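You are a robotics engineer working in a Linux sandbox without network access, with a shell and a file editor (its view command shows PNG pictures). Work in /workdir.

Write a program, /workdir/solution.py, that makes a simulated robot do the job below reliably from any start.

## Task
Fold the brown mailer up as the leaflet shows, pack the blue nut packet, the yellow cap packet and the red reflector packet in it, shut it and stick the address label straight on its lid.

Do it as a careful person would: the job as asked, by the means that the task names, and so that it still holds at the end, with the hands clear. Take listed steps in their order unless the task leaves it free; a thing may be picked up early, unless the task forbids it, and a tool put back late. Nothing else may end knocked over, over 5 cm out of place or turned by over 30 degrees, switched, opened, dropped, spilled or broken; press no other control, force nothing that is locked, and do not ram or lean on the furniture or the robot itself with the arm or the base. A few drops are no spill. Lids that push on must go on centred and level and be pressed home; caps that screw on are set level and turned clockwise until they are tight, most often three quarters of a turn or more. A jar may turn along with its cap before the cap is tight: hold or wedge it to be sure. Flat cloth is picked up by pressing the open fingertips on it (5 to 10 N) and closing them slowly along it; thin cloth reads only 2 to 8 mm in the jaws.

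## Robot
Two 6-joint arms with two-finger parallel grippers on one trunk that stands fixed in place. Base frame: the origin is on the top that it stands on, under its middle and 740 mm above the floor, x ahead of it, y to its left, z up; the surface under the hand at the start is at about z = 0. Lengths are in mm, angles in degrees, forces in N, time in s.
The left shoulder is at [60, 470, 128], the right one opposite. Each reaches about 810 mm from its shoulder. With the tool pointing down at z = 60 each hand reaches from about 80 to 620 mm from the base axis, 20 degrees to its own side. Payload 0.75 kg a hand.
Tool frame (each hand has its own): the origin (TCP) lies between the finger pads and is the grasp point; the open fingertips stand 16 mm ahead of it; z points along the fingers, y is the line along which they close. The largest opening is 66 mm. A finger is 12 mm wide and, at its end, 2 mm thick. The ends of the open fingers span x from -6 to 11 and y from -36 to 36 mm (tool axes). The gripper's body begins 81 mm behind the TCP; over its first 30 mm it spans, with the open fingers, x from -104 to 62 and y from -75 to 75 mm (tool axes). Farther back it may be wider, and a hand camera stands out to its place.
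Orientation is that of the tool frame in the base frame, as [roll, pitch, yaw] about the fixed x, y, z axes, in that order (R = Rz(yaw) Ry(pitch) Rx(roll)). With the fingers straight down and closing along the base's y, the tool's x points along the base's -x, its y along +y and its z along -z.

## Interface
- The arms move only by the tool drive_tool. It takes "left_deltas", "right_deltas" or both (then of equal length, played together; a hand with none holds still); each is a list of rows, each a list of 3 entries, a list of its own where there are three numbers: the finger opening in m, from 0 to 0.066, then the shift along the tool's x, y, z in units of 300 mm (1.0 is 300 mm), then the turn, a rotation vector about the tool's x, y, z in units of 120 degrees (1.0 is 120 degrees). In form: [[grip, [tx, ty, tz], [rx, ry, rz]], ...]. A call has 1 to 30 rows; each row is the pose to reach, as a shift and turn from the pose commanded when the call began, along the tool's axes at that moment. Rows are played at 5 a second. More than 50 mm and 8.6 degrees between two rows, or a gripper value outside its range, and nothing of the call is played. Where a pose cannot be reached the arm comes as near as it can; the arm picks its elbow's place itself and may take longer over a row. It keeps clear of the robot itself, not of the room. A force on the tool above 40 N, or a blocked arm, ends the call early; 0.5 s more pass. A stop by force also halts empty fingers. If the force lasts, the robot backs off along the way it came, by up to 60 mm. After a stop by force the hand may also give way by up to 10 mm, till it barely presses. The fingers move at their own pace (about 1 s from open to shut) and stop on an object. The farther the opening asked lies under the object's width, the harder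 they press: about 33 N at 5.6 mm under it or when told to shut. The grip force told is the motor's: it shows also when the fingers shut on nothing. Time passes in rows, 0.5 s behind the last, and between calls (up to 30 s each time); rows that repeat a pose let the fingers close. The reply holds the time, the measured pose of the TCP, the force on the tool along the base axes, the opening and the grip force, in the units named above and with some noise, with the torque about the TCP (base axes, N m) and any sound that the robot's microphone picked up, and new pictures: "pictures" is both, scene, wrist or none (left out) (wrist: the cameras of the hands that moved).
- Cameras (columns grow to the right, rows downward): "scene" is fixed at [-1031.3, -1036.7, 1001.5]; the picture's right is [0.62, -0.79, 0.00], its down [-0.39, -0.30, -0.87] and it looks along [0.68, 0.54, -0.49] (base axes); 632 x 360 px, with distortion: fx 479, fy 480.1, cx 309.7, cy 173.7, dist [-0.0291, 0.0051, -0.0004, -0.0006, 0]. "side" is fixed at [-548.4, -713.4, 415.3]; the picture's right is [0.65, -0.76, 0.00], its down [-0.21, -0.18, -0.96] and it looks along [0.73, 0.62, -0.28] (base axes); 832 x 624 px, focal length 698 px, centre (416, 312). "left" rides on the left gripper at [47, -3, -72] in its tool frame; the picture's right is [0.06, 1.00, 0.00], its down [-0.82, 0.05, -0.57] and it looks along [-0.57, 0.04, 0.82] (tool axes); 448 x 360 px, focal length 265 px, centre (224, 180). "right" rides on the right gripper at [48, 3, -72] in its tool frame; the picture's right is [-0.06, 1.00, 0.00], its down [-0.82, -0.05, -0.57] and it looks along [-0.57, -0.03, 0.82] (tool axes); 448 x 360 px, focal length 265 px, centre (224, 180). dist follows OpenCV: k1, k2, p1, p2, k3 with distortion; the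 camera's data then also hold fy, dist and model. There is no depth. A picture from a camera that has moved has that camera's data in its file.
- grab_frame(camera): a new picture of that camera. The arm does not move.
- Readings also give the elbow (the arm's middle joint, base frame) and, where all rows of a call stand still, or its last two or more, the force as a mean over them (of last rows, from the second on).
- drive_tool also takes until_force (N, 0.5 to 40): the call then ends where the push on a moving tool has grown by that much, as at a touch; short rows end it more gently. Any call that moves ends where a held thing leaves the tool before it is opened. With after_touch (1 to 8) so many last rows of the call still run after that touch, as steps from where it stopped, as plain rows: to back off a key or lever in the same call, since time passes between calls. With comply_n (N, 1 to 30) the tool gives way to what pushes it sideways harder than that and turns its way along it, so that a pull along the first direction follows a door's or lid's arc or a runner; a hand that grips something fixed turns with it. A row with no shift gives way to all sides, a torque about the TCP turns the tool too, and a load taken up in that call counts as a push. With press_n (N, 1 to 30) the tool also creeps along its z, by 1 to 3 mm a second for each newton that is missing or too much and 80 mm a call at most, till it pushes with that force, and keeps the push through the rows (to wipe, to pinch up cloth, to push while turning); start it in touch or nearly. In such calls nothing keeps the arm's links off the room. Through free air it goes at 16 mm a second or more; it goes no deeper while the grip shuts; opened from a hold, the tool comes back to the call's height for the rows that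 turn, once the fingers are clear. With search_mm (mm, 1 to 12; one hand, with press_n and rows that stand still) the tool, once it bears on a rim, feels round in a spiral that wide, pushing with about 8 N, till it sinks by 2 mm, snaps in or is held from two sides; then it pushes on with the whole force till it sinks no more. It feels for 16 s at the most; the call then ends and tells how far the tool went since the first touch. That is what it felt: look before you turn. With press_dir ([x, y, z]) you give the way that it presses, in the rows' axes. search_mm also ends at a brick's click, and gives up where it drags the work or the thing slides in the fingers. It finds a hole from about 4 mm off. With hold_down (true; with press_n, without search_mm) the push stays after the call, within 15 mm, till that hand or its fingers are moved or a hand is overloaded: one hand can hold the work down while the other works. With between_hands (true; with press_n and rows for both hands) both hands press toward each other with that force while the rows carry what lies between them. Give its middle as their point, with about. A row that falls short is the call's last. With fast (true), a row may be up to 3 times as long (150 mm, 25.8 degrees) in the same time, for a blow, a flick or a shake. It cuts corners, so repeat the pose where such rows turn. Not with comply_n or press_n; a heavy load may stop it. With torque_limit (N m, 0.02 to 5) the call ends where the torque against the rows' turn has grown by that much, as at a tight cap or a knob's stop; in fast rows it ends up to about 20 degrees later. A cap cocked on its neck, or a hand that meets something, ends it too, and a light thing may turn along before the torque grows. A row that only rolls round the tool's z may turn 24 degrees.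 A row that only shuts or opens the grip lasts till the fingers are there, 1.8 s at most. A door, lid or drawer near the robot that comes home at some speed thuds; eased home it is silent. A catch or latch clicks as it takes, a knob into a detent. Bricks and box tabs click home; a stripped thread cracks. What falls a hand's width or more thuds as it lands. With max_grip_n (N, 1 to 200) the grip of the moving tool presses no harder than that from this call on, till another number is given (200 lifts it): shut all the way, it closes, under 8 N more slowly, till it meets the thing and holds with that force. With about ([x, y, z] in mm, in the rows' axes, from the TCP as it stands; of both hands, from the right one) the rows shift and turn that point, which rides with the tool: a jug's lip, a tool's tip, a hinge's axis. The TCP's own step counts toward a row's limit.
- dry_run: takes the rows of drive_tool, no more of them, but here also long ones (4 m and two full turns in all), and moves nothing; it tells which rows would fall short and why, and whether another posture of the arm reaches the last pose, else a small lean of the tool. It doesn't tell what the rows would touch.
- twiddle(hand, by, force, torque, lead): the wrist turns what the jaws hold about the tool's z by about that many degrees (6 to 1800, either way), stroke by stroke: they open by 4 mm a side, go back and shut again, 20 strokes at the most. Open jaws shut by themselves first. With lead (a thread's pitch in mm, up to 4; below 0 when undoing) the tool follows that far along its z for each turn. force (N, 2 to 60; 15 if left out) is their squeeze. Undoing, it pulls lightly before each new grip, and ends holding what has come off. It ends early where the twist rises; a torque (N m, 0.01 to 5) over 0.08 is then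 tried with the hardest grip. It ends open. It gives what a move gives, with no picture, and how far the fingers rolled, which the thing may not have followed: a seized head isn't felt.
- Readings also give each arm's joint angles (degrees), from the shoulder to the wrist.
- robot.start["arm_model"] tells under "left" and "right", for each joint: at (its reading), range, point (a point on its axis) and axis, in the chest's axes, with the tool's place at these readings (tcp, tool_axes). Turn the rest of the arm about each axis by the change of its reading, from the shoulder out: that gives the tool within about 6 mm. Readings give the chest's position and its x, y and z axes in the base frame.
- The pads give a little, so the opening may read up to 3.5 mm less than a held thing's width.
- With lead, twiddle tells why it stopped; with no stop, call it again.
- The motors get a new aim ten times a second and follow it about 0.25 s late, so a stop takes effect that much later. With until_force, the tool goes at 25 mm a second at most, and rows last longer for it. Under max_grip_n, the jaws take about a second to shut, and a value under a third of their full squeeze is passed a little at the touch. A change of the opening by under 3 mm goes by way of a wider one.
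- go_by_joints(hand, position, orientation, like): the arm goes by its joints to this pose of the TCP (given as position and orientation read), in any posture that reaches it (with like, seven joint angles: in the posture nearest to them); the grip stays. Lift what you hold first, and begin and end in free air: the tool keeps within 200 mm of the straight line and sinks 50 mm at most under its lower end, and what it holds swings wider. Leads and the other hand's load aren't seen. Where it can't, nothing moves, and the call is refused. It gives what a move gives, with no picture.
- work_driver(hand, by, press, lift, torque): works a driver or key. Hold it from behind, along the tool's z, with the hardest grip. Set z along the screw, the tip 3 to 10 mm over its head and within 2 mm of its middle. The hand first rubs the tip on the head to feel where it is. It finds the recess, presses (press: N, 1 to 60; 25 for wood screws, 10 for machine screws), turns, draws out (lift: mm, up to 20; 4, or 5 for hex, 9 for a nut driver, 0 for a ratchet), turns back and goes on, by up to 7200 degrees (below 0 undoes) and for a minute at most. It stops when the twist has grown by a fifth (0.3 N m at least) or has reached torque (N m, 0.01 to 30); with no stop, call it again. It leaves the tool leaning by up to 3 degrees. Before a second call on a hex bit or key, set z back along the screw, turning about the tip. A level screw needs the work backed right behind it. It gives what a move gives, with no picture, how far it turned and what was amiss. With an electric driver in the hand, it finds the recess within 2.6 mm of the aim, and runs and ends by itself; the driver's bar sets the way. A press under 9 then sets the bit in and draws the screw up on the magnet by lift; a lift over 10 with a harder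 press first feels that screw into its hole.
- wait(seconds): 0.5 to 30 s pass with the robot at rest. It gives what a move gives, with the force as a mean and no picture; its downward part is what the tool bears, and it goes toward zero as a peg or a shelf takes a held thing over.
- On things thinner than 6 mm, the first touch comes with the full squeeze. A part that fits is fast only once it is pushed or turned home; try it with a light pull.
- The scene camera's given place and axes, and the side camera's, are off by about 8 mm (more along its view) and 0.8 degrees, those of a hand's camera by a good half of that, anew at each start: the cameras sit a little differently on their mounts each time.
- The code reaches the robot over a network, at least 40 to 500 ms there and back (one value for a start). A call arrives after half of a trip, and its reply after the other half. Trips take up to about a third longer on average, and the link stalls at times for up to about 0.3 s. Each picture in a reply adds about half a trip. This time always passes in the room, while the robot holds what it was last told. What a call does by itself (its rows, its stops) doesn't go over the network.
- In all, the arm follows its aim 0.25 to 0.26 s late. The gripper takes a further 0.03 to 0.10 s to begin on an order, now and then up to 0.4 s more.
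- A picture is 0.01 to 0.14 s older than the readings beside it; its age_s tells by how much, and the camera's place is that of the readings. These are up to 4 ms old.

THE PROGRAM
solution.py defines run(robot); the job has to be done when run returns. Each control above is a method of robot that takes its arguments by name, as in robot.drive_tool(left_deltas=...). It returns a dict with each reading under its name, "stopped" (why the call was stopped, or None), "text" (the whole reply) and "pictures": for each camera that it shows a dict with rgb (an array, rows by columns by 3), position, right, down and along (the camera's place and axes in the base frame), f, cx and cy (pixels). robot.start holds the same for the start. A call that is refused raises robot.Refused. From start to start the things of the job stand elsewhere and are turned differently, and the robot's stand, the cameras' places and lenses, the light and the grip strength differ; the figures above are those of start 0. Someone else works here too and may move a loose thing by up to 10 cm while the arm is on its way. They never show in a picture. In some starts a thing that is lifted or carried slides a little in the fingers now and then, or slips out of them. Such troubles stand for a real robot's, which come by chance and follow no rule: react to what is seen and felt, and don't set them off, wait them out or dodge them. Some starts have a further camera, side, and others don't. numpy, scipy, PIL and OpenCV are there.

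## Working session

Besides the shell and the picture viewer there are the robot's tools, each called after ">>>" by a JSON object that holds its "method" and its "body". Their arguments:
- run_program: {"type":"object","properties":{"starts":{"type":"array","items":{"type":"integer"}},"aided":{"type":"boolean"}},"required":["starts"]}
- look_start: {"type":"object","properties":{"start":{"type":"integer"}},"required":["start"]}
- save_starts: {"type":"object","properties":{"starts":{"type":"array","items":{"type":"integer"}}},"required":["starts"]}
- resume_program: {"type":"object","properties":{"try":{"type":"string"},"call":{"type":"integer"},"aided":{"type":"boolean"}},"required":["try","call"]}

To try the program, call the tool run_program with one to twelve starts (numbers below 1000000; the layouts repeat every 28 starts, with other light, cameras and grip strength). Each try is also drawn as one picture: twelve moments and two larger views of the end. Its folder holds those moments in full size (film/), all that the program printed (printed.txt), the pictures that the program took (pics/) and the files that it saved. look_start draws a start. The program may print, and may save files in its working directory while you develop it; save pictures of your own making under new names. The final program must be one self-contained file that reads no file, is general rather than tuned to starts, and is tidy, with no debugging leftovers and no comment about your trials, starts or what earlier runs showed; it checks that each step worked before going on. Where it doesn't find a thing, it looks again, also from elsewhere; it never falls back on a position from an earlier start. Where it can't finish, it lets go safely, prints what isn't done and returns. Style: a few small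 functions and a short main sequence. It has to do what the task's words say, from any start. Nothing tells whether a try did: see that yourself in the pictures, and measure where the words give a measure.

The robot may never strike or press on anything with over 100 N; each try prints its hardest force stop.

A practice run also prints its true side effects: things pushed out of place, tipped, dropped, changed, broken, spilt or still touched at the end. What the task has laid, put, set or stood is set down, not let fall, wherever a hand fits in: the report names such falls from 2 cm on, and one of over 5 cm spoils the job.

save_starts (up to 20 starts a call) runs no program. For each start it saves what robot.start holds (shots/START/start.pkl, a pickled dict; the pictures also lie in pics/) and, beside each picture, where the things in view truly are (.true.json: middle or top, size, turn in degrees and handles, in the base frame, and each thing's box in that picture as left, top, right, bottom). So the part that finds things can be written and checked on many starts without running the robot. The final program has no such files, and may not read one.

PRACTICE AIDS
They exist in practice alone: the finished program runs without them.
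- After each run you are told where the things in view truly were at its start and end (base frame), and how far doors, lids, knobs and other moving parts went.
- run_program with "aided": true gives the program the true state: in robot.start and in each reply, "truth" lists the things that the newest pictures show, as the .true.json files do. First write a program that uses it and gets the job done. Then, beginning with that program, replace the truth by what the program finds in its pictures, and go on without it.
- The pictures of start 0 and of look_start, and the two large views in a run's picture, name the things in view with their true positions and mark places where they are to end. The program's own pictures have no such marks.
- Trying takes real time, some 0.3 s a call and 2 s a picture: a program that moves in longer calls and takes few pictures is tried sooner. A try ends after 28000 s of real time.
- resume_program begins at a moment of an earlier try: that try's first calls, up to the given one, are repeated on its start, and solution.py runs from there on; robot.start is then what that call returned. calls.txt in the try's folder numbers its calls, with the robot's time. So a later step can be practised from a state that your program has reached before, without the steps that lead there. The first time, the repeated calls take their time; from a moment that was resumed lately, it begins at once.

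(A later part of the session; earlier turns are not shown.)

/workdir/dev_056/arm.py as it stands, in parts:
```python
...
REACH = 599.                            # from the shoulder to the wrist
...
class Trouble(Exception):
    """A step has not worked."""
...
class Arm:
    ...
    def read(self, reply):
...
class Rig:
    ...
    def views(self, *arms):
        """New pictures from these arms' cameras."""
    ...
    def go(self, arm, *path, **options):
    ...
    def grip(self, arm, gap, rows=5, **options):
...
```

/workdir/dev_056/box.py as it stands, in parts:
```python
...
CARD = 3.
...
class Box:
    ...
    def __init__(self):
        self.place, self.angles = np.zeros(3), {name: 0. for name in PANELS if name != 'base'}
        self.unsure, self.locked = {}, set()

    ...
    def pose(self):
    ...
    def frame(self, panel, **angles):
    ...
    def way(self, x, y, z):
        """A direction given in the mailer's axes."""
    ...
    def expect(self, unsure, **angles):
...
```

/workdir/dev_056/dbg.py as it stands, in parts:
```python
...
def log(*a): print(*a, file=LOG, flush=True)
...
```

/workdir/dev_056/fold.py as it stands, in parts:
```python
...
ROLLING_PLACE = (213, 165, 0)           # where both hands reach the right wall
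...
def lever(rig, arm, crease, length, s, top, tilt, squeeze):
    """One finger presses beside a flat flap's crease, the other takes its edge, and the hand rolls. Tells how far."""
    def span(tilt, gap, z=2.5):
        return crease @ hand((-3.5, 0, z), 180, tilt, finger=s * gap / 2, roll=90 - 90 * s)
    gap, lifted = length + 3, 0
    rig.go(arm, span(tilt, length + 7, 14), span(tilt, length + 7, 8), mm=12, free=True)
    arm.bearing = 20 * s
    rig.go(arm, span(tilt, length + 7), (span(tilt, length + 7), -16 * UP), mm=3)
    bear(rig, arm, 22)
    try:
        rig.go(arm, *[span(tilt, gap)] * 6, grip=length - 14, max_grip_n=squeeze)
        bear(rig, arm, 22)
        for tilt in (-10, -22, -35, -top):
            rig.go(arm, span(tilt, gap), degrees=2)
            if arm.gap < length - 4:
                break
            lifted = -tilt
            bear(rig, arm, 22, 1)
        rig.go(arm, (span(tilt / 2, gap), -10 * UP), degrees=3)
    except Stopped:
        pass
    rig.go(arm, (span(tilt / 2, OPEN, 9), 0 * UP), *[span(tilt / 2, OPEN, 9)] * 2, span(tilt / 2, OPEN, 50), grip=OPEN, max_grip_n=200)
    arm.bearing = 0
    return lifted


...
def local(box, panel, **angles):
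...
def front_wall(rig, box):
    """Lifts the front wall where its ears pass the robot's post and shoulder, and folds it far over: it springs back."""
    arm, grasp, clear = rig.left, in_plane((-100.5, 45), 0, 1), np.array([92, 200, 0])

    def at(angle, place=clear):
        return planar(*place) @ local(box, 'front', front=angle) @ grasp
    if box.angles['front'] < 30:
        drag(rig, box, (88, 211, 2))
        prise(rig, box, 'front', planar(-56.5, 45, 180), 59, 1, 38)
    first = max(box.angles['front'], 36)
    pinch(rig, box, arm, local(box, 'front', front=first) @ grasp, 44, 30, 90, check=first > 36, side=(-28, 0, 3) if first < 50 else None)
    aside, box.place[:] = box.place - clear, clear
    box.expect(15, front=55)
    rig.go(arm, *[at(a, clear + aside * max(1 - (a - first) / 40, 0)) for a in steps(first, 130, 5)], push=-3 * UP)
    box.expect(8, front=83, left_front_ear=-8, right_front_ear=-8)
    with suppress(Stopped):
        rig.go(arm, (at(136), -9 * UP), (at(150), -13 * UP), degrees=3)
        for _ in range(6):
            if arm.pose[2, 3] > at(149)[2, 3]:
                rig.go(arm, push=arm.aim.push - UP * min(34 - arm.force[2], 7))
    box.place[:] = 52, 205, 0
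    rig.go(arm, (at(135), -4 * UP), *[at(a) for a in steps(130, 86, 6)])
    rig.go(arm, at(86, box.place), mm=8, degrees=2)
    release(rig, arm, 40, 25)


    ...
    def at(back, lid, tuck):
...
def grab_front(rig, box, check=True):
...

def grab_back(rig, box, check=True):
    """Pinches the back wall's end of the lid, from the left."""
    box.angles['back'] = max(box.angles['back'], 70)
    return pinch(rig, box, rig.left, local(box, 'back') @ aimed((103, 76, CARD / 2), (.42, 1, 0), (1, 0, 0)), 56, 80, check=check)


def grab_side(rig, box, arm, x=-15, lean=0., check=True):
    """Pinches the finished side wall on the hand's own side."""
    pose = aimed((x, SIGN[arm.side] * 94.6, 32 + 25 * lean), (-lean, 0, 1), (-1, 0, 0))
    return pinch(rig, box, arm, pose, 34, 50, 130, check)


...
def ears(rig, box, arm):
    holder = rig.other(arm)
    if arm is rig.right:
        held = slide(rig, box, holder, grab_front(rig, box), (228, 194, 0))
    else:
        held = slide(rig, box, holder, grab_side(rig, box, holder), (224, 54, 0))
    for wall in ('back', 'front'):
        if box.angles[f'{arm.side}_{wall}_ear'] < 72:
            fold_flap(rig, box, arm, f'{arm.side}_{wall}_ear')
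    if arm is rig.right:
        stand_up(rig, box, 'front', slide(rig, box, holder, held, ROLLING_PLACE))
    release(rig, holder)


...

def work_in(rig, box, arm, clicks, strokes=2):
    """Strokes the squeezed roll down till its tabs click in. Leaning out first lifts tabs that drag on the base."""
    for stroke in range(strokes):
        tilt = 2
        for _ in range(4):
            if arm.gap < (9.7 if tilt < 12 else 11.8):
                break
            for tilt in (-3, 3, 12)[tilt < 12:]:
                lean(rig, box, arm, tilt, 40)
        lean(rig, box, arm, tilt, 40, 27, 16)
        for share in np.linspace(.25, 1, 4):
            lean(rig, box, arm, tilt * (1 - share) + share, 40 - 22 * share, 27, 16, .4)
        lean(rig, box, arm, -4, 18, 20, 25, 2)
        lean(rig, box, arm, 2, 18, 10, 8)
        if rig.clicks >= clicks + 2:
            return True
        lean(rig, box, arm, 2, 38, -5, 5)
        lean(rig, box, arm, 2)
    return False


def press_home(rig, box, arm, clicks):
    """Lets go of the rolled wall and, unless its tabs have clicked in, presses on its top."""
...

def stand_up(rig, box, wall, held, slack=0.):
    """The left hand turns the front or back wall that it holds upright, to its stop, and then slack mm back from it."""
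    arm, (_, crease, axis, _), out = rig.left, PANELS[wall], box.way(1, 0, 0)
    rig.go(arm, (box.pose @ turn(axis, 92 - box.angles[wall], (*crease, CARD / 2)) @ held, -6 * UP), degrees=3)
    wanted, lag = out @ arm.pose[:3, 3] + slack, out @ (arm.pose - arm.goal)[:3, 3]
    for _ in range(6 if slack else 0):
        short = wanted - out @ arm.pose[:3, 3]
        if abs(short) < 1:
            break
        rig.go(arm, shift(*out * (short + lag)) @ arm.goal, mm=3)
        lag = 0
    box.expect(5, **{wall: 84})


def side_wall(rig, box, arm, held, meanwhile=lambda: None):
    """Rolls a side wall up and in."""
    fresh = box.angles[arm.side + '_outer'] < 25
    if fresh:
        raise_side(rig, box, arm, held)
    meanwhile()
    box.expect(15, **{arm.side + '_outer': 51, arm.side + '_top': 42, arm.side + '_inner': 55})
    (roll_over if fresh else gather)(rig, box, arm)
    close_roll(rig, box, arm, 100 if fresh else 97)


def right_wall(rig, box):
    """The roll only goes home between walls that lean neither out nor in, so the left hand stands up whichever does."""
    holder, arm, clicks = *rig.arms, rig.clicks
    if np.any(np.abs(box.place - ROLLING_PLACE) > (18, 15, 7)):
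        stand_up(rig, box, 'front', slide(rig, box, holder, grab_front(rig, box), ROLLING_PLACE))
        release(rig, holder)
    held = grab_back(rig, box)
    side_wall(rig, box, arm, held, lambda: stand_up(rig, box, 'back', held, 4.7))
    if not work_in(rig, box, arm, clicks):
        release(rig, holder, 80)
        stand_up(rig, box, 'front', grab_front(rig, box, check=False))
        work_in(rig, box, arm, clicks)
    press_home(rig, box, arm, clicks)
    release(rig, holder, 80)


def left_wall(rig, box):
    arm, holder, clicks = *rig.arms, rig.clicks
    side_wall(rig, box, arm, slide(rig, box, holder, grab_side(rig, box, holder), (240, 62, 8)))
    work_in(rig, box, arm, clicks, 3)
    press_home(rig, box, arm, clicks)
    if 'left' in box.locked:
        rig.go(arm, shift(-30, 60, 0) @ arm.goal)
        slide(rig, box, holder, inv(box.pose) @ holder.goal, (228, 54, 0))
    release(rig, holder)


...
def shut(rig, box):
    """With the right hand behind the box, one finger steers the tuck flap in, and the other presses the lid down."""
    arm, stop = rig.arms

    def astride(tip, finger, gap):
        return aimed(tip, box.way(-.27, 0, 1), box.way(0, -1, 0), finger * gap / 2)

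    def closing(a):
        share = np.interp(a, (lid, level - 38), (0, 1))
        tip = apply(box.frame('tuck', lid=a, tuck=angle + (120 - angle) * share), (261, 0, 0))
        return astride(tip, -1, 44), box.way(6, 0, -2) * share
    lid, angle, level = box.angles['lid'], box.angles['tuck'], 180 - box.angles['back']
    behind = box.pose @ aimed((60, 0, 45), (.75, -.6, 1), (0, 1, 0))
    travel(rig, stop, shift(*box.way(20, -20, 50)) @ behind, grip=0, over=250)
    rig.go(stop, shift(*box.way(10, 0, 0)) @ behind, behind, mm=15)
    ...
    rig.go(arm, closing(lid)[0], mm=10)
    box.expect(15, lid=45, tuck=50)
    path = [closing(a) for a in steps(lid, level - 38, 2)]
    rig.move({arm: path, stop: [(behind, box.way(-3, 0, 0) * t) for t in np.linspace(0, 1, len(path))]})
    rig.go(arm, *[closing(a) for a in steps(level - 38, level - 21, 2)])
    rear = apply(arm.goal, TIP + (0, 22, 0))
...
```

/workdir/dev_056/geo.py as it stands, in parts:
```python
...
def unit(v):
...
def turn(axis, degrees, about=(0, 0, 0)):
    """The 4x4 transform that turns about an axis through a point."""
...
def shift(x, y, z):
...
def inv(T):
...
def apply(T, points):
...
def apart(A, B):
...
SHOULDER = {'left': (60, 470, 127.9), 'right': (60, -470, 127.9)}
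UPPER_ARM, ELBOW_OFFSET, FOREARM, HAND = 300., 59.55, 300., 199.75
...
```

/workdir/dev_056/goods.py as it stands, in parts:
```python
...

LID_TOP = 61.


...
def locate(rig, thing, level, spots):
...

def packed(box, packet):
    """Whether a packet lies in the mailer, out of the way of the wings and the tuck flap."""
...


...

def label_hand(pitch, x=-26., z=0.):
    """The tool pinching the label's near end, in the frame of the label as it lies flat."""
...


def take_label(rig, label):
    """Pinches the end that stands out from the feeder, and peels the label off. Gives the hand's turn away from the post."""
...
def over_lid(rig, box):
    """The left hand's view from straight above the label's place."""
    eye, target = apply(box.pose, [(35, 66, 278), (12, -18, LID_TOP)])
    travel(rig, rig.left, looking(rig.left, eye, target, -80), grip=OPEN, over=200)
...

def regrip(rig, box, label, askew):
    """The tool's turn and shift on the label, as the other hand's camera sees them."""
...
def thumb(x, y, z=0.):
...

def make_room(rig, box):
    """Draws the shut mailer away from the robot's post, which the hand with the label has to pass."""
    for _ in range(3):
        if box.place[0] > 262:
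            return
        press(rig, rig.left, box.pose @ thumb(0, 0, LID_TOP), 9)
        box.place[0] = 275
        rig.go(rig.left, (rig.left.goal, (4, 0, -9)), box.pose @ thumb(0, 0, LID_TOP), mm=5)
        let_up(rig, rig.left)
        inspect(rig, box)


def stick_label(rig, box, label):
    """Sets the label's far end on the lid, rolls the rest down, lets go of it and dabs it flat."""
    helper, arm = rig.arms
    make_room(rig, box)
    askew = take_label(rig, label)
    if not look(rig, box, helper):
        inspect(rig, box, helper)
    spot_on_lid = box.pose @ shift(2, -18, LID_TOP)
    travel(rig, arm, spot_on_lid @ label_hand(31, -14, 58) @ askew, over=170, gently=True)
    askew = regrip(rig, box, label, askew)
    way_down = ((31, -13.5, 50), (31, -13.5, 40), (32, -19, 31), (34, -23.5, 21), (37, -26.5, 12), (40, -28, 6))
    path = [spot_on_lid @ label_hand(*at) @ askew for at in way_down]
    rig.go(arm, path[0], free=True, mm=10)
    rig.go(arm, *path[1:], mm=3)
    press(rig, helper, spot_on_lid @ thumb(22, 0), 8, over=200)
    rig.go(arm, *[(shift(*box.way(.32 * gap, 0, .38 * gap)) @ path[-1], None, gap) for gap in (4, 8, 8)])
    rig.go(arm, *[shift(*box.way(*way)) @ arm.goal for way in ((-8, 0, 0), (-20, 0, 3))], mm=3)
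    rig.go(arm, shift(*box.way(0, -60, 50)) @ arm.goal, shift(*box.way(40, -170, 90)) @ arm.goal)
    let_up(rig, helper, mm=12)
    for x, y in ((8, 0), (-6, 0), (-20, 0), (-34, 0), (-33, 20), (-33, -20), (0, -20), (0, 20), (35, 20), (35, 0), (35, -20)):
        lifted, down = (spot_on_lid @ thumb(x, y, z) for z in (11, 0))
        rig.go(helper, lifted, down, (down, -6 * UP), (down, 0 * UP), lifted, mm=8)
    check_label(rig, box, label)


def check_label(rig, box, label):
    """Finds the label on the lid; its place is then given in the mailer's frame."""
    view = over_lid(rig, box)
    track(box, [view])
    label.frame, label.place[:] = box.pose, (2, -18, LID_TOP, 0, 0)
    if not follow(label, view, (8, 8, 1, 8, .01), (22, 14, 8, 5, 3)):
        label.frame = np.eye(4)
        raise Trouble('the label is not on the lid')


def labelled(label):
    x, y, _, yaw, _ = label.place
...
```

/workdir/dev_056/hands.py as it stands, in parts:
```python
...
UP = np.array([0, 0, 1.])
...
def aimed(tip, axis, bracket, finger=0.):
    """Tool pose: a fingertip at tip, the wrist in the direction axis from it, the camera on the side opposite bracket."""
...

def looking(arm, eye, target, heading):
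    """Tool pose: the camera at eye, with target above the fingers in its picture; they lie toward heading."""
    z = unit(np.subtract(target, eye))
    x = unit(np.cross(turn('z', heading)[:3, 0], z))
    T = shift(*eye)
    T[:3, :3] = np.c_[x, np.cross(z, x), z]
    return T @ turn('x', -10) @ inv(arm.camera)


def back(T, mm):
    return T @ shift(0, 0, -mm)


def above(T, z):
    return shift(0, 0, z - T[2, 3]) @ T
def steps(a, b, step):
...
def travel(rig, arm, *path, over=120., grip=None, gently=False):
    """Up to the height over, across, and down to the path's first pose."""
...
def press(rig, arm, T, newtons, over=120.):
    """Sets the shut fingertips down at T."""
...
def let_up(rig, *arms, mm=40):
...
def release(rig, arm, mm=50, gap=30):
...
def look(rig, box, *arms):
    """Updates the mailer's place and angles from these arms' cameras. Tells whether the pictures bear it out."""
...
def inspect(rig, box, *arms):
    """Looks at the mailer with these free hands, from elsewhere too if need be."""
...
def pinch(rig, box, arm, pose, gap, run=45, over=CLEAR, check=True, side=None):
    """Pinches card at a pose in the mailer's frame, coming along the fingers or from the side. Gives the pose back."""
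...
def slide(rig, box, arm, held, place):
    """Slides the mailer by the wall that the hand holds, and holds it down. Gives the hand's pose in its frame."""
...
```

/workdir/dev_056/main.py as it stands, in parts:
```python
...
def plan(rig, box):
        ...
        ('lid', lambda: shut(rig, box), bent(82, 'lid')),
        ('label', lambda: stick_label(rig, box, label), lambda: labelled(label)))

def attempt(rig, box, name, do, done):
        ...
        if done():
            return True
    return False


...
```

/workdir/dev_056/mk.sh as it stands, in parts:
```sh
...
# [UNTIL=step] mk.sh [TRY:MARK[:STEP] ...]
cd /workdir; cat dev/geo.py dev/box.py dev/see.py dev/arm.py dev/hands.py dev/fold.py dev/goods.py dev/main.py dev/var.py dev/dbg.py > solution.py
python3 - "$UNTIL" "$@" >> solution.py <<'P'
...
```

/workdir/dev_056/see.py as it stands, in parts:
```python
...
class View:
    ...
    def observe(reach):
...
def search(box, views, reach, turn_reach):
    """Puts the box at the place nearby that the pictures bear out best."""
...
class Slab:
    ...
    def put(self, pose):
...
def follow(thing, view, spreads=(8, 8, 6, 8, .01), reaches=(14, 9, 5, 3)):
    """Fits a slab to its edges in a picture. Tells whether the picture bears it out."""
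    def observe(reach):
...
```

```bash
cd /workdir; cat > /tmp/a.py <<'P'
import re,glob,numpy as np
for d in sorted(glob.glob('/workdir/runs/05[3456]_*')):
    try: L=open(d+'/log.txt').read().split('\n')
    except: continue
    last=None; step=''
    for l in L:
        if l.startswith('=='): step=l
        m=re.search(r'^(\d+) (\S+) t=(\d+) box=\[(\S+) (\S+) (\S+)\]',l)
        if m:
            p=np.array(m.groups()[3:],float)
            if last is not None and np.abs(p-last).max()>12 and re.match('travel|watch|press|pinch|take',m[2]): print(d[-12:],step,m[1],m[2],m[3],last,p)
            last=p
        if 'FOLLOW' in l and 'False' in l or 'BAD' in l: print(d[-12:],step,l[:150])
P
python3 /tmp/a.py
```

```text
/053_start40 == right wall 177 235 travel:798<watch<inspect 541 [212. 185.   0.] [197. 188.   6.]
055_start101 == right wall 149 185 travel:823<watch<inspect 424 [205. 158.  -1.] [70. 33. 13.]
055_start101 == right wall 149 187 LOOK inspect:873 lr BAD 92/0.14 80/0.13 51/0.10 117/0.20 5.7s err=[143.1 131.2 -12.8] front=86(82) back=84(70) Lfrontear=-18(-13) Rbackear=88(85) 
055_start101 == right wall 149 192 LOOK inspect:873 lr BAD 72/0.08 78/0.09 71/0.13 145/0.36 5.3s err=[143.1 131.2 -12.8] front=86(82) back=84(70) Lfrontear=-18(-13) Rbackear=88(85) 
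055_start101 == right wall 149 197 LOOK inspect:873 lr BAD 60/0.09 70/0.11 47/0.08 226/0.38 5.2s err=[143.1 131.2 -12.8] front=86(82) back=84(70) Lfrontear=-18(-13) Rbackear=88(85) 
055_start103 == right wall 186 222 travel:823<watch<inspect 465 [206. 159.  -1.] [272.  28. -72.]
055_start103 == right wall 186 223 watch:865<inspect 467 [272.  28. -72.] [205. 122. -61.]
055_start103 == right wall 186 224 LOOK inspect:873 lr BAD 38/0.06 38/0.06 69/0.10 276/0.53 5.2s err=[5.0 42.8 60.9] front=85(80) back=84(67) Lfrontear=-15(-12) Rfrontear=82(89) Rto
055_start103 == right wall 186 229 LOOK inspect:873 lr BAD 40/0.05 41/0.06 60/0.09 153/0.29 5.4s err=[5.0 42.8 60.9] front=85(80) back=84(67) Lfrontear=-15(-12) Rfrontear=82(89) Rto
055_start103 == right wall 186 234 LOOK inspect:873 lr BAD 43/0.06 44/0.06 74/0.09 258/0.43 4.8s err=[5.0 42.8 60.9] front=85(80) back=84(67) Lfrontear=-15(-12) Rfrontear=82(89) Rto
055_start105 == right wall 179 215 travel:823<watch<inspect 434 [202. 155.  -1.] [ 90. 103.  -3.]
055_start105 == right wall 179 217 LOOK inspect:873 lr BAD 84/0.13 93/0.15 37/0.06 147/0.33 5.1s err=[122.5 62.2 3.3] front=85(81) Lfrontear=-16(-12) Rinner=55(64)
055_start105 == right wall 179 222 LOOK inspect:873 lr BAD 83/0.10 39/0.06 106/0.17 118/0.26 4.9s err=[122.5 62.2 3.3] front=85(81) Lfrontear=-16(-12) Rinner=55(64)
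055_start105 == right wall 179 227 LOOK inspect:873 lr BAD 104/0.15 85/0.14 102/0.14 96/0.21 5.2s err=[122.5 62.2 3.3] front=85(81) Lfrontear=-16(-12) Rinner=55(64)
/055_start85 == right wall 195 231 travel:823<watch<inspect 543 [208. 154.  -1.] [115.  88.   7.]
/055_start85 == right wall 195 233 LOOK inspect:873 lr BAD 42/0.06 45/0.07 85/0.11 125/0.27 5.8s err=[98.4 76.9 -6.2] front=84(80) Lfrontear=-15(-9) Rtop=42(48) Rinner=55(63)
/055_start85 == right wall 195 238 LOOK inspect:873 lr BAD 89/0.12 95/0.13 112/0.19 195/0.27 5.7s err=[98.4 76.9 -6.2] front=84(80) Lfrontear=-15(-9) Rtop=42(48) Rinner=55(63)
/055_start85 == right wall 195 243 LOOK inspect:873 lr BAD 86/0.12 90/0.13 108/0.14 144/0.30 5.6s err=[98.4 76.9 -6.2] front=84(80) Lfrontear=-15(-9) Rtop=42(48) Rinner=55(63)
/055_start91 == right wall 142 178 travel:823<watch<inspect 456 [201. 153.  -2.] [74. 20. 15.]
/055_start91 == right wall 142 180 LOOK inspect:873 lr BAD 82/0.13 81/0.13 39/0.08 109/0.18 5.3s err=[136.9 142.8 -15.5] front=87(83) back=84(69) Lfrontear=-20(-14) Rbackear=88(84) 
/055_start91 == right wall 142 185 LOOK inspect:873 lr BAD 78/0.09 77/0.09 64/0.12 124/0.24 5.4s err=[136.9 142.8 -15.5] front=87(83) back=84(69) Lfrontear=-20(-14) Rbackear=88(84) 
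/055_start91 == right wall 142 200 LOOK inspect:873 lr BAD 348/0.59 348/0.59 392/0.62 174/0.31 4.5s err=[-28.5 -9.0 1.6] front=108(83) back=2(69) tuck=3(19) Lfrontear=0(-8) Rbackear
/055_start91 == right wall 142 205 LOOK inspect:873 lr BAD 344/0.56 344/0.56 377/0.60 369/0.59 4.9s err=[-28.5 -9.0 1.6] front=108(83) back=2(69) tuck=3(19) Lfrontear=0(-8) Rbackear
/055_start91 == right wall 142 210 LOOK inspect:873 lr BAD 352/0.54 352/0.54 407/0.58 169/0.30 4.6s err=[-28.5 -9.0 1.6] front=108(83) back=2(69) tuck=3(19) Lfrontear=0(-8) Rbackear
/055_start93 == right wall 144 180 travel:823<watch<inspect 400 [204. 158.   0.] [51. 50.  9.]
/055_start93 == right wall 144 182 LOOK inspect:873 lr BAD 87/0.15 86/0.15 103/0.15 125/0.26 5.4s err=[161.8 114.0 -8.4] front=87(82) Rtop=42(48) Rinner=55(61)
/055_start93 == right wall 144 187 LOOK inspect:873 lr BAD 151/0.19 116/0.17 126/0.23 156/0.36 5.2s err=[161.8 114.0 -8.4] front=87(82) Rtop=42(48) Rinner=55(61)
/055_start93 == right wall 144 192 LOOK inspect:873 lr BAD 55/0.08 54/0.09 122/0.19 76/0.14 5.2s err=[161.8 114.0 -8.4] front=87(82) Rtop=42(48) Rinner=55(61)
/055_start95 == right wall 166 205 travel:823<watch<inspect 505 [205. 151.  -2.] [140.  74.  11.]
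/055_start95 == right wall 166 207 LOOK inspect:873 lr BAD 81/0.13 80/0.14 73/0.11 133/0.30 5.0s err=[73.2 90.8 -11.3] front=89(83) Rtop=42(51) Rinner=55(61)
/055_start95 == right wall 166 214 LOOK approach:882<pinch<grab_front lr BAD 174/0.50 196/0.51 178/0.53 39/0.14 5.0s err=[-36.2 -9.9 2.2] front=110(86) back=0(80) tuck=30(19) Lfront
/055_start95 == right wall 166 219 LOOK inspect:873<approach<pinch lr BAD 274/0.40 274/0.40 312/0.46 135/0.24 5.5s err=[-31.2 -8.9 2.2] front=110(86) back=0(80) tuck=30(19) Router=2
/055_start95 == right wall 166 224 LOOK inspect:873<approach<pinch lr BAD 430/0.51 433/0.51 454/0.51 161/0.25 5.2s err=[-31.2 -8.9 2.2] front=110(86) back=0(80) tuck=30(19) Router=2
/055_start95 == right wall 166 229 LOOK inspect:873<approach<pinch lr BAD 298/0.40 298/0.40 300/0.48 164/0.29 5.4s err=[-31.2 -8.9 2.2] front=110(86) back=0(80) tuck=30(19) Router=2
/055_start95 == right wall 166 234 LOOK inspect:873 lr BAD 283/0.42 285/0.41 301/0.45 135/0.24 5.0s err=[-31.2 -8.9 2.2] front=110(86) back=0(80) tuck=30(19) Router=28(51) Rtop=-1(5
/055_start95 == right wall 166 239 LOOK inspect:873 lr BAD 417/0.50 424/0.50 442/0.54 168/0.28 5.4s err=[-31.2 -8.9 2.2] front=110(86) back=0(80) tuck=30(19) Router=28(51) Rtop=-1(5
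/055_start95 == right wall 166 244 LOOK inspect:873 lr BAD 300/0.40 300/0.40 331/0.50 174/0.29 5.1s err=[-31.2 -8.9 2.2] front=110(86) back=0(80) tuck=30(19) Router=28(51) Rtop=-1(5
/055_start97 == right wall 151 187 travel:823<watch<inspect 426 [197. 156.  -1.] [249.  32. -71.]
/055_start97 == right wall 151 188 watch:865<inspect 427 [249.  32. -71.] [196.  48. -57.]
056_start118 == red packet 290 294 FOLLOW follow:1721<take_packet<pack red False [154.1 -220.1 27.8 83.1 0.0] err=[-19.9 22.9 -0.2 0.1] tilt 0
056_start119 == blue packet 295 310 FOLLOW follow:1721<pack blu False [234.4 2.1 19.5 -179.9 0.0] err=[27.4 -0.9 0.5 0.1] tilt 0
056_start119 == blue packet 295 343 travel:835<watch<inspect 704 [229.  53.   0.] [246.  57.  -8.]
```

```bash
cd /workdir; python3 - <<'P'
def sub(f,a,b,n=1):
    s=open(f).read(); assert s.count(a)>=1,(f,a); open(f,'w').write(s.replace(a,b) if n==0 else s.replace(a,b,n))
def between(f,a,b,new):
    s=open(f).read(); i=s.index(a); j=s.index(b,i) if b else len(s); open(f,'w').write(s[:i]+new+s[j:])
H,F,G,S='dev/hands.py','dev/fold.py','dev/goods.py','dev/see.py'
between(H,'def looking(','def back(','''def looking(arm, eye, target, heading):
    """Tool pose: the camera at eye or as near as the arm gets, with target above the fingers in its picture; they lie toward heading."""
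    for eye in np.linspace(eye, (*SHOULDER[arm.side][:2], eye[2]), 40)[:20]:
        z = unit(target - eye)
        x = unit(np.cross(turn('z', heading)[:3, 0], z))
        T = shift(*eye)
        T[:3, :3] = np.c_[x, np.cross(z, x), z]
        T = T @ turn('x', -10) @ inv(arm.camera)
        if np.linalg.norm(apply(T, (0, 0, -HAND)) - SHOULDER[arm.side]) < REACH - 2:
            break
    return T


''')
sub(F,"if arm.gap < length - 4:","if arm.gap < length - 9.5:")
sub(F,"""        for _ in range(6):
            if arm.pose[2, 3] > at(149)[2, 3]:""","""        for push in range(6):
            if push < 2 or arm.pose[2, 3] > at(149)[2, 3]:""")
between(F,'def grab_back(','def grab_side(','''def on_back(box, angle):
    """The left hand's pinch on the back wall, from the left."""
    return local(box, 'back', back=angle) @ aimed((103, 76, CARD / 2), (.42, 1, 0), (1, 0, 0))


''')
between(F,'def stand_up(','def side_wall(','''def stand_up(rig, box, held):
    """The left hand turns the front wall, which it holds, upright."""
    upright = turn('y', 92 - box.angles['front'], (-56.5, 0, CARD / 2))
    rig.go(rig.left, (box.pose @ upright @ held, -6 * UP), degrees=3)
    box.expect(5, front=84)


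''')
sub(F,"stand_up(rig, box, 'front', ","stand_up(rig, box, ",0)
between(F,'def right_wall(','def left_wall(','''def right_wall(rig, box):
    """The roll only goes home between walls that lean neither out nor in, so the left hand tries them at several angles."""
    holder, arm, clicks = *rig.arms, rig.clicks

    def turn_back_wall(angle):
        rig.go(holder, (box.pose @ on_back(box, angle), -6 * UP), degrees=3)
        box.expect(5, back=84)
    if np.any(np.abs(box.place - ROLLING_PLACE) > (18, 15, 7)):
        stand_up(rig, box, slide(rig, box, holder, grab_front(rig, box), ROLLING_PLACE))
        release(rig, holder)
    held = pinch(rig, box, holder, on_back(box, max(box.angles['back'], 70)), 56, 80)
    side_wall(rig, box, arm, held, lambda: turn_back_wall(91))
    for angle in (91, 87, 94):
        turn_back_wall(angle)
        if work_in(rig, box, arm, clicks, 1):
            break
    else:
        release(rig, holder, 80)
        stand_up(rig, box, grab_front(rig, box, check=False))
        work_in(rig, box, arm, clicks, 2)
    press_home(rig, box, arm, clicks)
    release(rig, holder, 80)


''')
sub(F,"def work_in(rig, box, arm, clicks, strokes=2):","def work_in(rig, box, arm, clicks, strokes):")
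sub(F,"for stroke in range(strokes):\n        tilt = 2","for _ in range(strokes):\n        tilt = 2")
sub(F,"""        share = np.interp(a, (lid, level - 38), (0, 1))""","""        share = np.interp(a, (lid, tucked), (0, 1))""")
sub(F,"""    behind = box.pose @ aimed((60, 0, 45)""","""    tucked, behind = max(level - 38, lid + 4), box.pose @ aimed((60, 0, 45)""")
sub(F,"steps(lid, level - 38, 2)]","steps(lid, tucked, 2)]")
sub(F,"steps(level - 38, level - 21, 2)","steps(tucked, level - 21, 2)")
# follow gives its support
sub(S,'''"""Fits a slab to its edges in a picture. Tells whether the picture bears it out."""''','''"""Fits a slab to its edges in a picture. Gives the share of them that the picture bears out, or 0 if that is too little."""''')
sub(S,"""            return True
    thing.place[:] = before
    return False""","""            return observe.hits.mean()
    thing.place[:] = before
    return 0""")
between(G,'def packed(','def label_hand(','''def in_mailer(box, packet):
    """The packet's corners in the mailer's frame."""
    return apply(inv(box.pose) @ packet.pose, packet.corners)


def packed(box, packet):
    """Whether a packet lies in the mailer, out of the way of the wings and the tuck flap."""
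    corners = in_mailer(box, packet)
    return np.all((corners > (-49, -86, -12)) & (corners < (62, 86, 45)))


def berth(box, packet, s, tip=0):
    """A packet's pose in the mailer's middle or at the side s, tipped about its inner edge."""
    width = packet.size[1]
    return (box.pose @ shift(3, s * (78 - width), CARD + .5) @ turn('x', tip * s)
            @ shift(0, s * width / 2, packet.size[2]) @ turn('z', 180))


def packet_grasp(packet):
    """The tool across a packet, leaning away from the robot's post and from the label."""
    packet.place[3] = (packet.place[3] + 60) % 180 - 60
    aside = packet.pose[:2, 1] @ (-.09, -.11)
    return aimed((3, 0, -9), (.2, aside, 1), (1, 0, 0))


def take_packet(rig, box, packet):
    """Gives the tool's pose in the packet's frame, or None if it lies in the mailer already."""
    arm, seen = rig.right, False
    for _ in range(5):
        if not seen:
            locate(rig, packet, 28, ((90, -190), (130, -50), (box.place[0] - 20, box.place[1]), (30, -250), (240, -200)))
        if np.all(np.abs(in_mailer(box, packet).mean(0)[:2]) < (56, 94)):
            return None
        held = packet_grasp(packet)
        travel(rig, arm, shift(0, 0, 60) @ packet.pose @ held, grip=packet.size[1] + 15, over=170)
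        seen = follow(packet, rig.views(arm)[0])
        if seen and apart(shift(0, 0, 60) @ packet.pose @ held, arm.goal) < 12:
            rig.go(arm, shift(0, 0, 22) @ packet.pose @ held, mm=15, free=True)
            rig.go(arm, packet.pose @ held, mm=10)
            rig.grip(arm, 0, 6, max_grip_n=18)
            if abs(arm.gap - packet.size[1]) > 6:
                raise Trouble(f'the fingers have missed the {packet.name}')
            return held
    raise Trouble(f'the {packet.name} does not stay in place')


def slid(rig, packet, held):
    """How far a packet has slid lengthwise in the fingers."""
    view, fits = rig.views(rig.right)[0], [(.7, 0)]
    packet.frame = rig.right.pose @ inv(held)
    for guess in (0, -14, 14, -28, 28):
        packet.place[:] = guess, 0, 0, 0, 0
        fits.append((follow(packet, view, (10, 2, 2, 4, 2)), packet.place[0]))
    return max(fits)[1]


def lay(rig, box, packet, s, held):
    """Carries a packet in past the lid and sets it down, tipped so that the fingers clear the wall. Tells whether it is seen there."""
    arm = rig.right

    def way_in():
        return [shift(*box.way(x, y * s, z)) @ berth(box, packet, s, 14) @ held for x, y, z in ((-25, -8, 92), (-5, -6, 70), (0, 0, 12), (0, 0, 0))]
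    rig.go(arm, shift(0, 0, 30) @ arm.goal, mm=15)
    travel(rig, arm, way_in()[0], over=130, gently=True)
    if not look(rig, box, rig.left):
        inspect(rig, box, rig.left)
    held = shift(-np.clip(slid(rig, packet, held), -20, 20), 0, 0) @ held
    rig.go(arm, *way_in()[:3], free=True, mm=20)
    rig.go(arm, way_in()[3], mm=4)
    rig.go(arm, *[arm.goal] * 4, back(arm.goal, 20), *way_in()[1::-1], grip=packet.size[1] + 7, max_grip_n=200)
    packet.put(berth(box, packet, s))
    return follow(packet, rig.views(arm)[0])


def nudge(rig, box, packet, s):
    """Draws a packet that lies amiss in the mailer to its berth, under the fingertips."""
    arm, (here, there) = rig.right, (apply(inv(box.pose), T[:3, 3]) for T in (packet.pose, berth(box, packet, s)))

    def on_top(x, y, z=0):
        return box.pose @ aimed((x, y, here[2] + z), (np.interp(x, (-25, 5), (0, -.2)), -y / 250, 1), (-1, 0, 0))
    way_in = on_top(-22, .85 * here[1], 85), on_top(*here[:2], 50)
    travel(rig, arm, *way_in, grip=0, over=170)
    press(rig, arm, on_top(*here[:2]), 6, over=0)
    rig.go(arm, (arm.goal, arm.aim.push + box.way(*3 * unit((there - here) * (1, 1, 0)))), on_top(*there[:2]), mm=4)
    let_up(rig, arm, mm=45)
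    rig.go(arm, on_top(-22, .85 * there[1], 85))


def pack(rig, box, packet, s):
    """Puts a packet in the mailer's middle or at the side s."""
    held = take_packet(rig, box, packet)
    seen = held is not None and lay(rig, box, packet, s, held)
    if not seen:
        locate(rig, packet, 19, [box.place[:2] + (-20, y) for y in (30 * s, 60 * s + 20, -40)])
    if not packed(box, packet) or abs(apply(inv(berth(box, packet, s)), packet.pose[:3, 3])[1]) > 15:
        nudge(rig, box, packet, s)
        inspect(rig, box)
        locate(rig, packet, 19, [box.place[:2] + (-20, y) for y in (30 * s, 60 * s + 20, -40)])


''')
between(G,'def make_room(','def check_label(','''def make_room(rig, box):
    """Pushes the shut mailer away from the robot's post, which the hand with the label has to pass."""
    for _ in range(3):
        if box.place[0] > 260:
            return
        behind, pushed = (box.pose @ thumb(x, 0, 42) for x in (-82, -65 + 272 - box.place[0]))
        travel(rig, rig.left, shift(0, 0, 40) @ behind, behind, grip=0)
        box.place[0] = 272
        rig.go(rig.left, pushed, mm=5)
        rig.go(rig.left, shift(*box.way(-12, 0, 4)) @ pushed, shift(*box.way(-12, 0, 50)) @ pushed)
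        inspect(rig, box)


def lay_label(rig, box, label):
    """Sets the label's far end on the lid, rolls the rest down and lets go of it while the other hand holds it there."""
    helper, arm = rig.arms
    askew = take_label(rig, label)
    if not look(rig, box, helper):
        inspect(rig, box, helper)
    spot_on_lid = box.pose @ shift(*LABEL_SPOT)
    travel(rig, arm, spot_on_lid @ label_hand(31, -14, 58) @ askew, over=170, gently=True)
    askew = regrip(rig, box, label, askew)
    way_down = ((31, -13.5, 50), (31, -13.5, 40), (32, -19, 31), (34, -23.5, 21), (37, -26.5, 12), (40, -28, 6))
    path = [spot_on_lid @ label_hand(*at) @ askew for at in way_down]
    rig.go(arm, path[0], free=True, mm=10)
    box.labelled = True
    rig.go(arm, *path[1:], mm=3)
    press(rig, helper, spot_on_lid @ thumb(22, 0), 8, over=200)
    rig.go(arm, *[(shift(*box.way(.32 * gap, 0, .38 * gap)) @ path[-1], None, gap) for gap in (4, 8, 8)])
    rig.go(arm, *[shift(*box.way(*way)) @ arm.goal for way in ((-8, 0, 0), (-20, 0, 3))], mm=3)
    rig.go(arm, shift(*box.way(0, -60, 50)) @ arm.goal, shift(*box.way(40, -170, 90)) @ arm.goal)
    let_up(rig, helper, mm=12)


def stick_label(rig, box, label):
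    """Lays the label on the lid and dabs it flat."""
    if box.labelled:
        travel(rig, rig.left, box.pose @ shift(*LABEL_SPOT) @ thumb(22, 0, 20), grip=0)
    else:
        make_room(rig, box)
        lay_label(rig, box, label)
    for x, y in ((8, 0), (-6, 0), (-20, 0), (-34, 0), (-33, 20), (-33, -20), (0, -20), (0, 20), (35, 20), (35, 0), (35, -20)):
        lifted, down = (box.pose @ shift(*LABEL_SPOT) @ thumb(x, y, z) for z in (11, 0))
        rig.go(rig.left, lifted, down, (down, -6 * UP), (down, 0 * UP), lifted, mm=8)
    check_label(rig, box, label)


''')
sub(G,"LID_TOP = 61.\n","LABEL_SPOT = np.array([2, -18, 61.])     # on the lid, as the leaflet shows\n")
sub(G,"(12, -18, LID_TOP)","LABEL_SPOT + (10, 0, 0)")
sub(G,"box.pose, (2, -18, LID_TOP, 0, 0)","box.pose, (*LABEL_SPOT, 0, 0)")
between(G,'def labelled(',None,'''def labelled(box, label):
    """Whether the label lies straight at its place on the shut lid."""
    off = apply(inv(box.pose), label.pose[:3, 3]) - LABEL_SPOT
    askew = (np.degrees(np.arctan2(label.pose[1, 0], label.pose[0, 0])) - box.place[2] + 90) % 180 - 90
    return box.labelled and np.abs(off).max() < 15 and abs(askew) < 5 and box.angles['lid'] > 82
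''')
sub(G,'''    """Finds the label on the lid; its place is then given in the mailer's frame."""''','''    """Finds the label on the lid."""''')
sub(G,"        label.frame = np.eye(4)\n        raise Trouble('the label is not on the lid')","        label.put(np.eye(4))\n        raise Trouble('the label is not on the lid')")
sub('dev/main.py','labelled(label)','labelled(box, label)')
sub('dev/box.py','self.unsure, self.locked = {}, set()','self.unsure, self.locked, self.labelled = {}, set(), False')
P
cat dev/dryx.py; grep -n "LID_TOP\|grab_back" dev/*.py; cat dev/chk.py | sed -n 1,45p
```

```text
def _spot(thing,view,level):
    t=S.TRUTH[thing.name]; thing.put(S.shift(*t['centre'][:2],level)@S.turn('z',t['yaw']+(90 if 'label' in thing.name else 0))); return True
S.spot=_spot; S.follow=lambda *a:True; S.track=lambda *a:True
if os.environ.get('Q'):
    _sw=S.__dict__.setdefault('_sw',S.swing)
    def swing(arm,A,B):
        if S.joints_for(arm.side,A,arm.q) is None: print('Q',arm.q.round(),A[:3,3].round())
        return _sw(arm,A,B)
    S.swing=swing
import numpy as np, cv2
from scipy.spatial import ConvexHull
from itertools import product
for f in ('geo','box','see','arm'): exec(open(f'/workdir/dev/{f}.py').read())
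class Hull:
    def __init__(s, pts):
        pts=np.array(pts,float); h=ConvexHull(pts); s.v=pts[h.vertices]; s.eq=np.unique(h.equations.round(4),axis=0)
        s.faces=[]
        P=[]
        for e in s.eq:
            f=s.v[np.abs(s.v@e[:3]+e[3])<.1]
            if len(f)<3: continue
            c=f.mean(0); a=unit(f[0]-c); b=np.cross(e[:3],a); f=f[np.argsort(np.arctan2((f-c)@b,(f-c)@a))]; s.faces.append(f)
            for p,q in zip(f,np.roll(f,1,0)):
                P+=list(np.linspace(p,q,int(np.linalg.norm(p-q)/5)+2))
        s.p=np.unique(np.round(P,1),axis=0); s.c=s.v.mean(0); s.r=np.linalg.norm(s.v-s.c,axis=1).max()
def cube(x,y,z): return Hull(list(product(x,y,z)))
def cyl(r,z0,z1): return Hull([(r*np.cos(a),r*np.sin(a),z) for a in np.arange(12)*np.pi/6 for z in (z0,z1)])
FING=Hull([(x,y,16.3) for x in(-1.5,8.3) for y in(0,2)]+[(x,y,-39) for x in(-23,30) for y in(4.3,30)]+[(x,y,-81) for x in(-23,30) for y in(7,26)])
HANDP={'rail':cube((-30,30),(-73,73),(-100,-81)),'motor':cube((-28,28),(-38,38),(-215,-100)),'bracket':cube((-108,-28),(-25,25),(-133,-90)),'cam':cube((38,62),(-24,24),(-95,-65))}
FORE=cyl(27,0,300); UPPER=cyl(32,0,306)
WORLD={'foot':(cyl(50,0,45),shift(-10,0,0)),'block':(cyl(38,45,115),shift(-10,0,0)),'bar':(cyl(22,0,500),shift(-10,0,110)@turn('y',-17.5)),
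 'lbase':(cyl(75,0,165),shift(60,470,0)),'lbase2':(cube((-150,160),(-95,95),(6,14)),shift(60,470,0)),'lbox':(cube((-200,-70),(-55,55),(6,65)),shift(60,470,0)),'rbase':(cyl(75,0,165),shift(60,-470,0)),
 'leaflet':(Hull([(x,y,z) for y in(-100,400) for x,z in((400,0),(593,265),(593,0))]),np.eye(4)),
 'board':(cube((-40,360),(-320,-73),(0,12)),np.eye(4)),'feeder':(cube((185,345),(-300,-105),(0,87)),np.eye(4))}
PH={n:Hull([(x,y,z) for x,y in p[3] for z in(0,3)]) for n,p in PANELS.items()}
def hand_parts(T,g,side=None,near=None):
    d={k:(h,T) for k,h in HANDP.items()}
    d['f+']=(FING,T@shift(0,g/2,0)); d['f-']=(FING,T@np.diag([1,-1,1,1.])@shift(0,g/2,0))
    q=joints_for(side,T,near) if side else None
    if q is not None:
        F=links(side,q); d['fore']=(FORE,F[3]); d['upper']=(UPPER,F[1]@turn('y',11.2))
    return d,q
def box_parts(B,ang): return {n:(PH[n],B@F) for n,F in panel_frames(ang).items()}
def dist(a,b):
    (h,T),(k,U)=a,b
    d=np.linalg.norm(apply(T,h.c)-apply(U,k.c))-h.r-k.r
    if d>40: return d
    M=inv(U)@T
    return min((apply(M,h.p)@k.eq[:,:3].T+k.eq[:,3]).max(1).min(),(apply(inv(M),k.p)@h.eq[:,:3].T+h.eq[:,3]).max(1).min())
def near_pairs(A,Bp,lim,tag=''):
    return {f'{tag}{a}/{b}':round(d) for a in A for b in Bp if (d:=dist(A[a],Bp[b]))<lim}
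def check(hands,B=None,ang={},lim=12,fl=3,near={}):
    """hands: {side:(T,gap)}"""
    out={}; P={}; Q={}
```

```bash
cd /workdir && cat dev/mk.sh && wc -l dev/*.py && sh dev/mk.sh && cat dev/main.py
```

```text
#!/bin/sh
# [UNTIL=step] mk.sh [TRY:MARK[:STEP] ...]
cd /workdir; cat dev/geo.py dev/box.py dev/see.py dev/arm.py dev/hands.py dev/fold.py dev/goods.py dev/main.py dev/var.py dev/dbg.py > solution.py
python3 - "$UNTIL" "$@" >> solution.py <<'P'
import sys,pickle,base64,glob
u,*R=sys.argv[1:]
print('UNTIL =',repr(u)); out=[]
for r in R:
    t,s,*n=r.split(':'); d=glob.glob(f'runs/{t}')[0]; m=pickle.load(open(d+'/marks.pkl','rb'))[s]
    out.append((n[0] if n else s,m)); print('resume',d[5:],'call',m[0],file=sys.stderr)
print('RESUME =',base64.b64encode(pickle.dumps(out)) if out else None)
P
python3 -m py_compile solution.py
  202 dev/arm.py
   67 dev/box.py
   81 dev/chk.py
  103 dev/dbg.py
   61 dev/dry.py
    9 dev/dryx.py
  479 dev/fold.py
  123 dev/geo.py
  227 dev/goods.py
  160 dev/hands.py
   71 dev/main.py
   15 dev/mont.py
   37 dev/off.py
   17 dev/roll.py
  375 dev/see.py
    7 dev/t.py
    1 dev/var.py
 2035 total


# ---------------------------------------------------------------- the job

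TRIES = 3


def withdraw(rig):
    """Lets go of the mailer after a step that failed."""
    for arm in rig.arms:
        arm.bearing = 0
        if arm.goal[2, 3] < 215:
            with suppress(Stopped):
                rig.grip(arm, min(max(arm.gap + 20, 30), OPEN), push=0 * UP, max_grip_n=200)
            for way_out in (back(arm.goal, 60), aloft(arm, arm.goal, arm.goal[2, 3] + 60)):
                with suppress(Trouble):
                    rig.go(arm, way_out)
                    break


def plan(rig, box):
    """The steps: what each is called, what does it, and what shows that it is done."""
    left, right = rig.arms
    label = Slab('address label', (80, 56, 0))
    blue, red, yellow = (Slab('blue nut packet', (70, 45, 16), (209, 12, .33)), Slab('red reflector packet', (75, 40, 16), (1, 10, .38)),
                         Slab('yellow cap packet', (80, 46, 16), (45, 6, .47)))

    def bent(angle, *names):
        return lambda: all(box.angles[name] > angle for name in names)
    return (
        ('front wall', lambda: front_wall(rig, box), bent(68, 'front')),
        ('back wall', lambda: back_wall(rig, box), bent(64, 'back')),
        ('right ears', lambda: ears(rig, box, right), bent(72, 'right_back_ear', 'right_front_ear')),
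        ('right wall', lambda: right_wall(rig, box), lambda: 'right' in box.locked),
        ('left ears', lambda: ears(rig, box, left), bent(72, 'left_back_ear', 'left_front_ear')),
        ('left wall', lambda: left_wall(rig, box), lambda: 'left' in box.locked),
        ('blue packet', lambda: pack(rig, box, blue, -1), lambda: packed(box, blue)),
        ('red packet', lambda: pack(rig, box, red, 1), lambda: packed(box, red)),
        ('yellow packet', lambda: pack(rig, box, yellow, 0), lambda: packed(box, yellow)),
        ('right wing', lambda: wing(rig, box, right), bent(78, 'right_wing')),
        ('left wing', lambda: wing(rig, box, left), bent(78, 'left_wing')),
        ('tuck flap', lambda: tuck(rig, box), lambda: box.angles['tuck'] > 44 and box.angles['lid'] > 15),
        ('lid', lambda: shut(rig, box), bent(82, 'lid')),
        ('label', lambda: stick_label(rig, box, label), lambda: labelled(box, label)))


def attempt(rig, box, name, do, done):
    for _ in range(TRIES):
        try:
            do()
        except Trouble as trouble:
            print(f'{name}: {trouble}')
            withdraw(rig)
        inspect(rig, box)
        if done():
            return True
    return False


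def run(robot):
    rig, box = Rig(robot), Box()
    to_do = list(plan(rig, box))
    try:
        survey(rig, box)
        while to_do and attempt(rig, box, *to_do[0]):
            del to_do[0]
    except (Trouble, robot.Refused) as trouble:
        print(trouble)
        with suppress(robot.Refused):
            withdraw(rig)
    print('Not done: ' + ', '.join(name for name, _, _ in to_do) if to_do else 'The mailer is packed, shut and labelled.')
```

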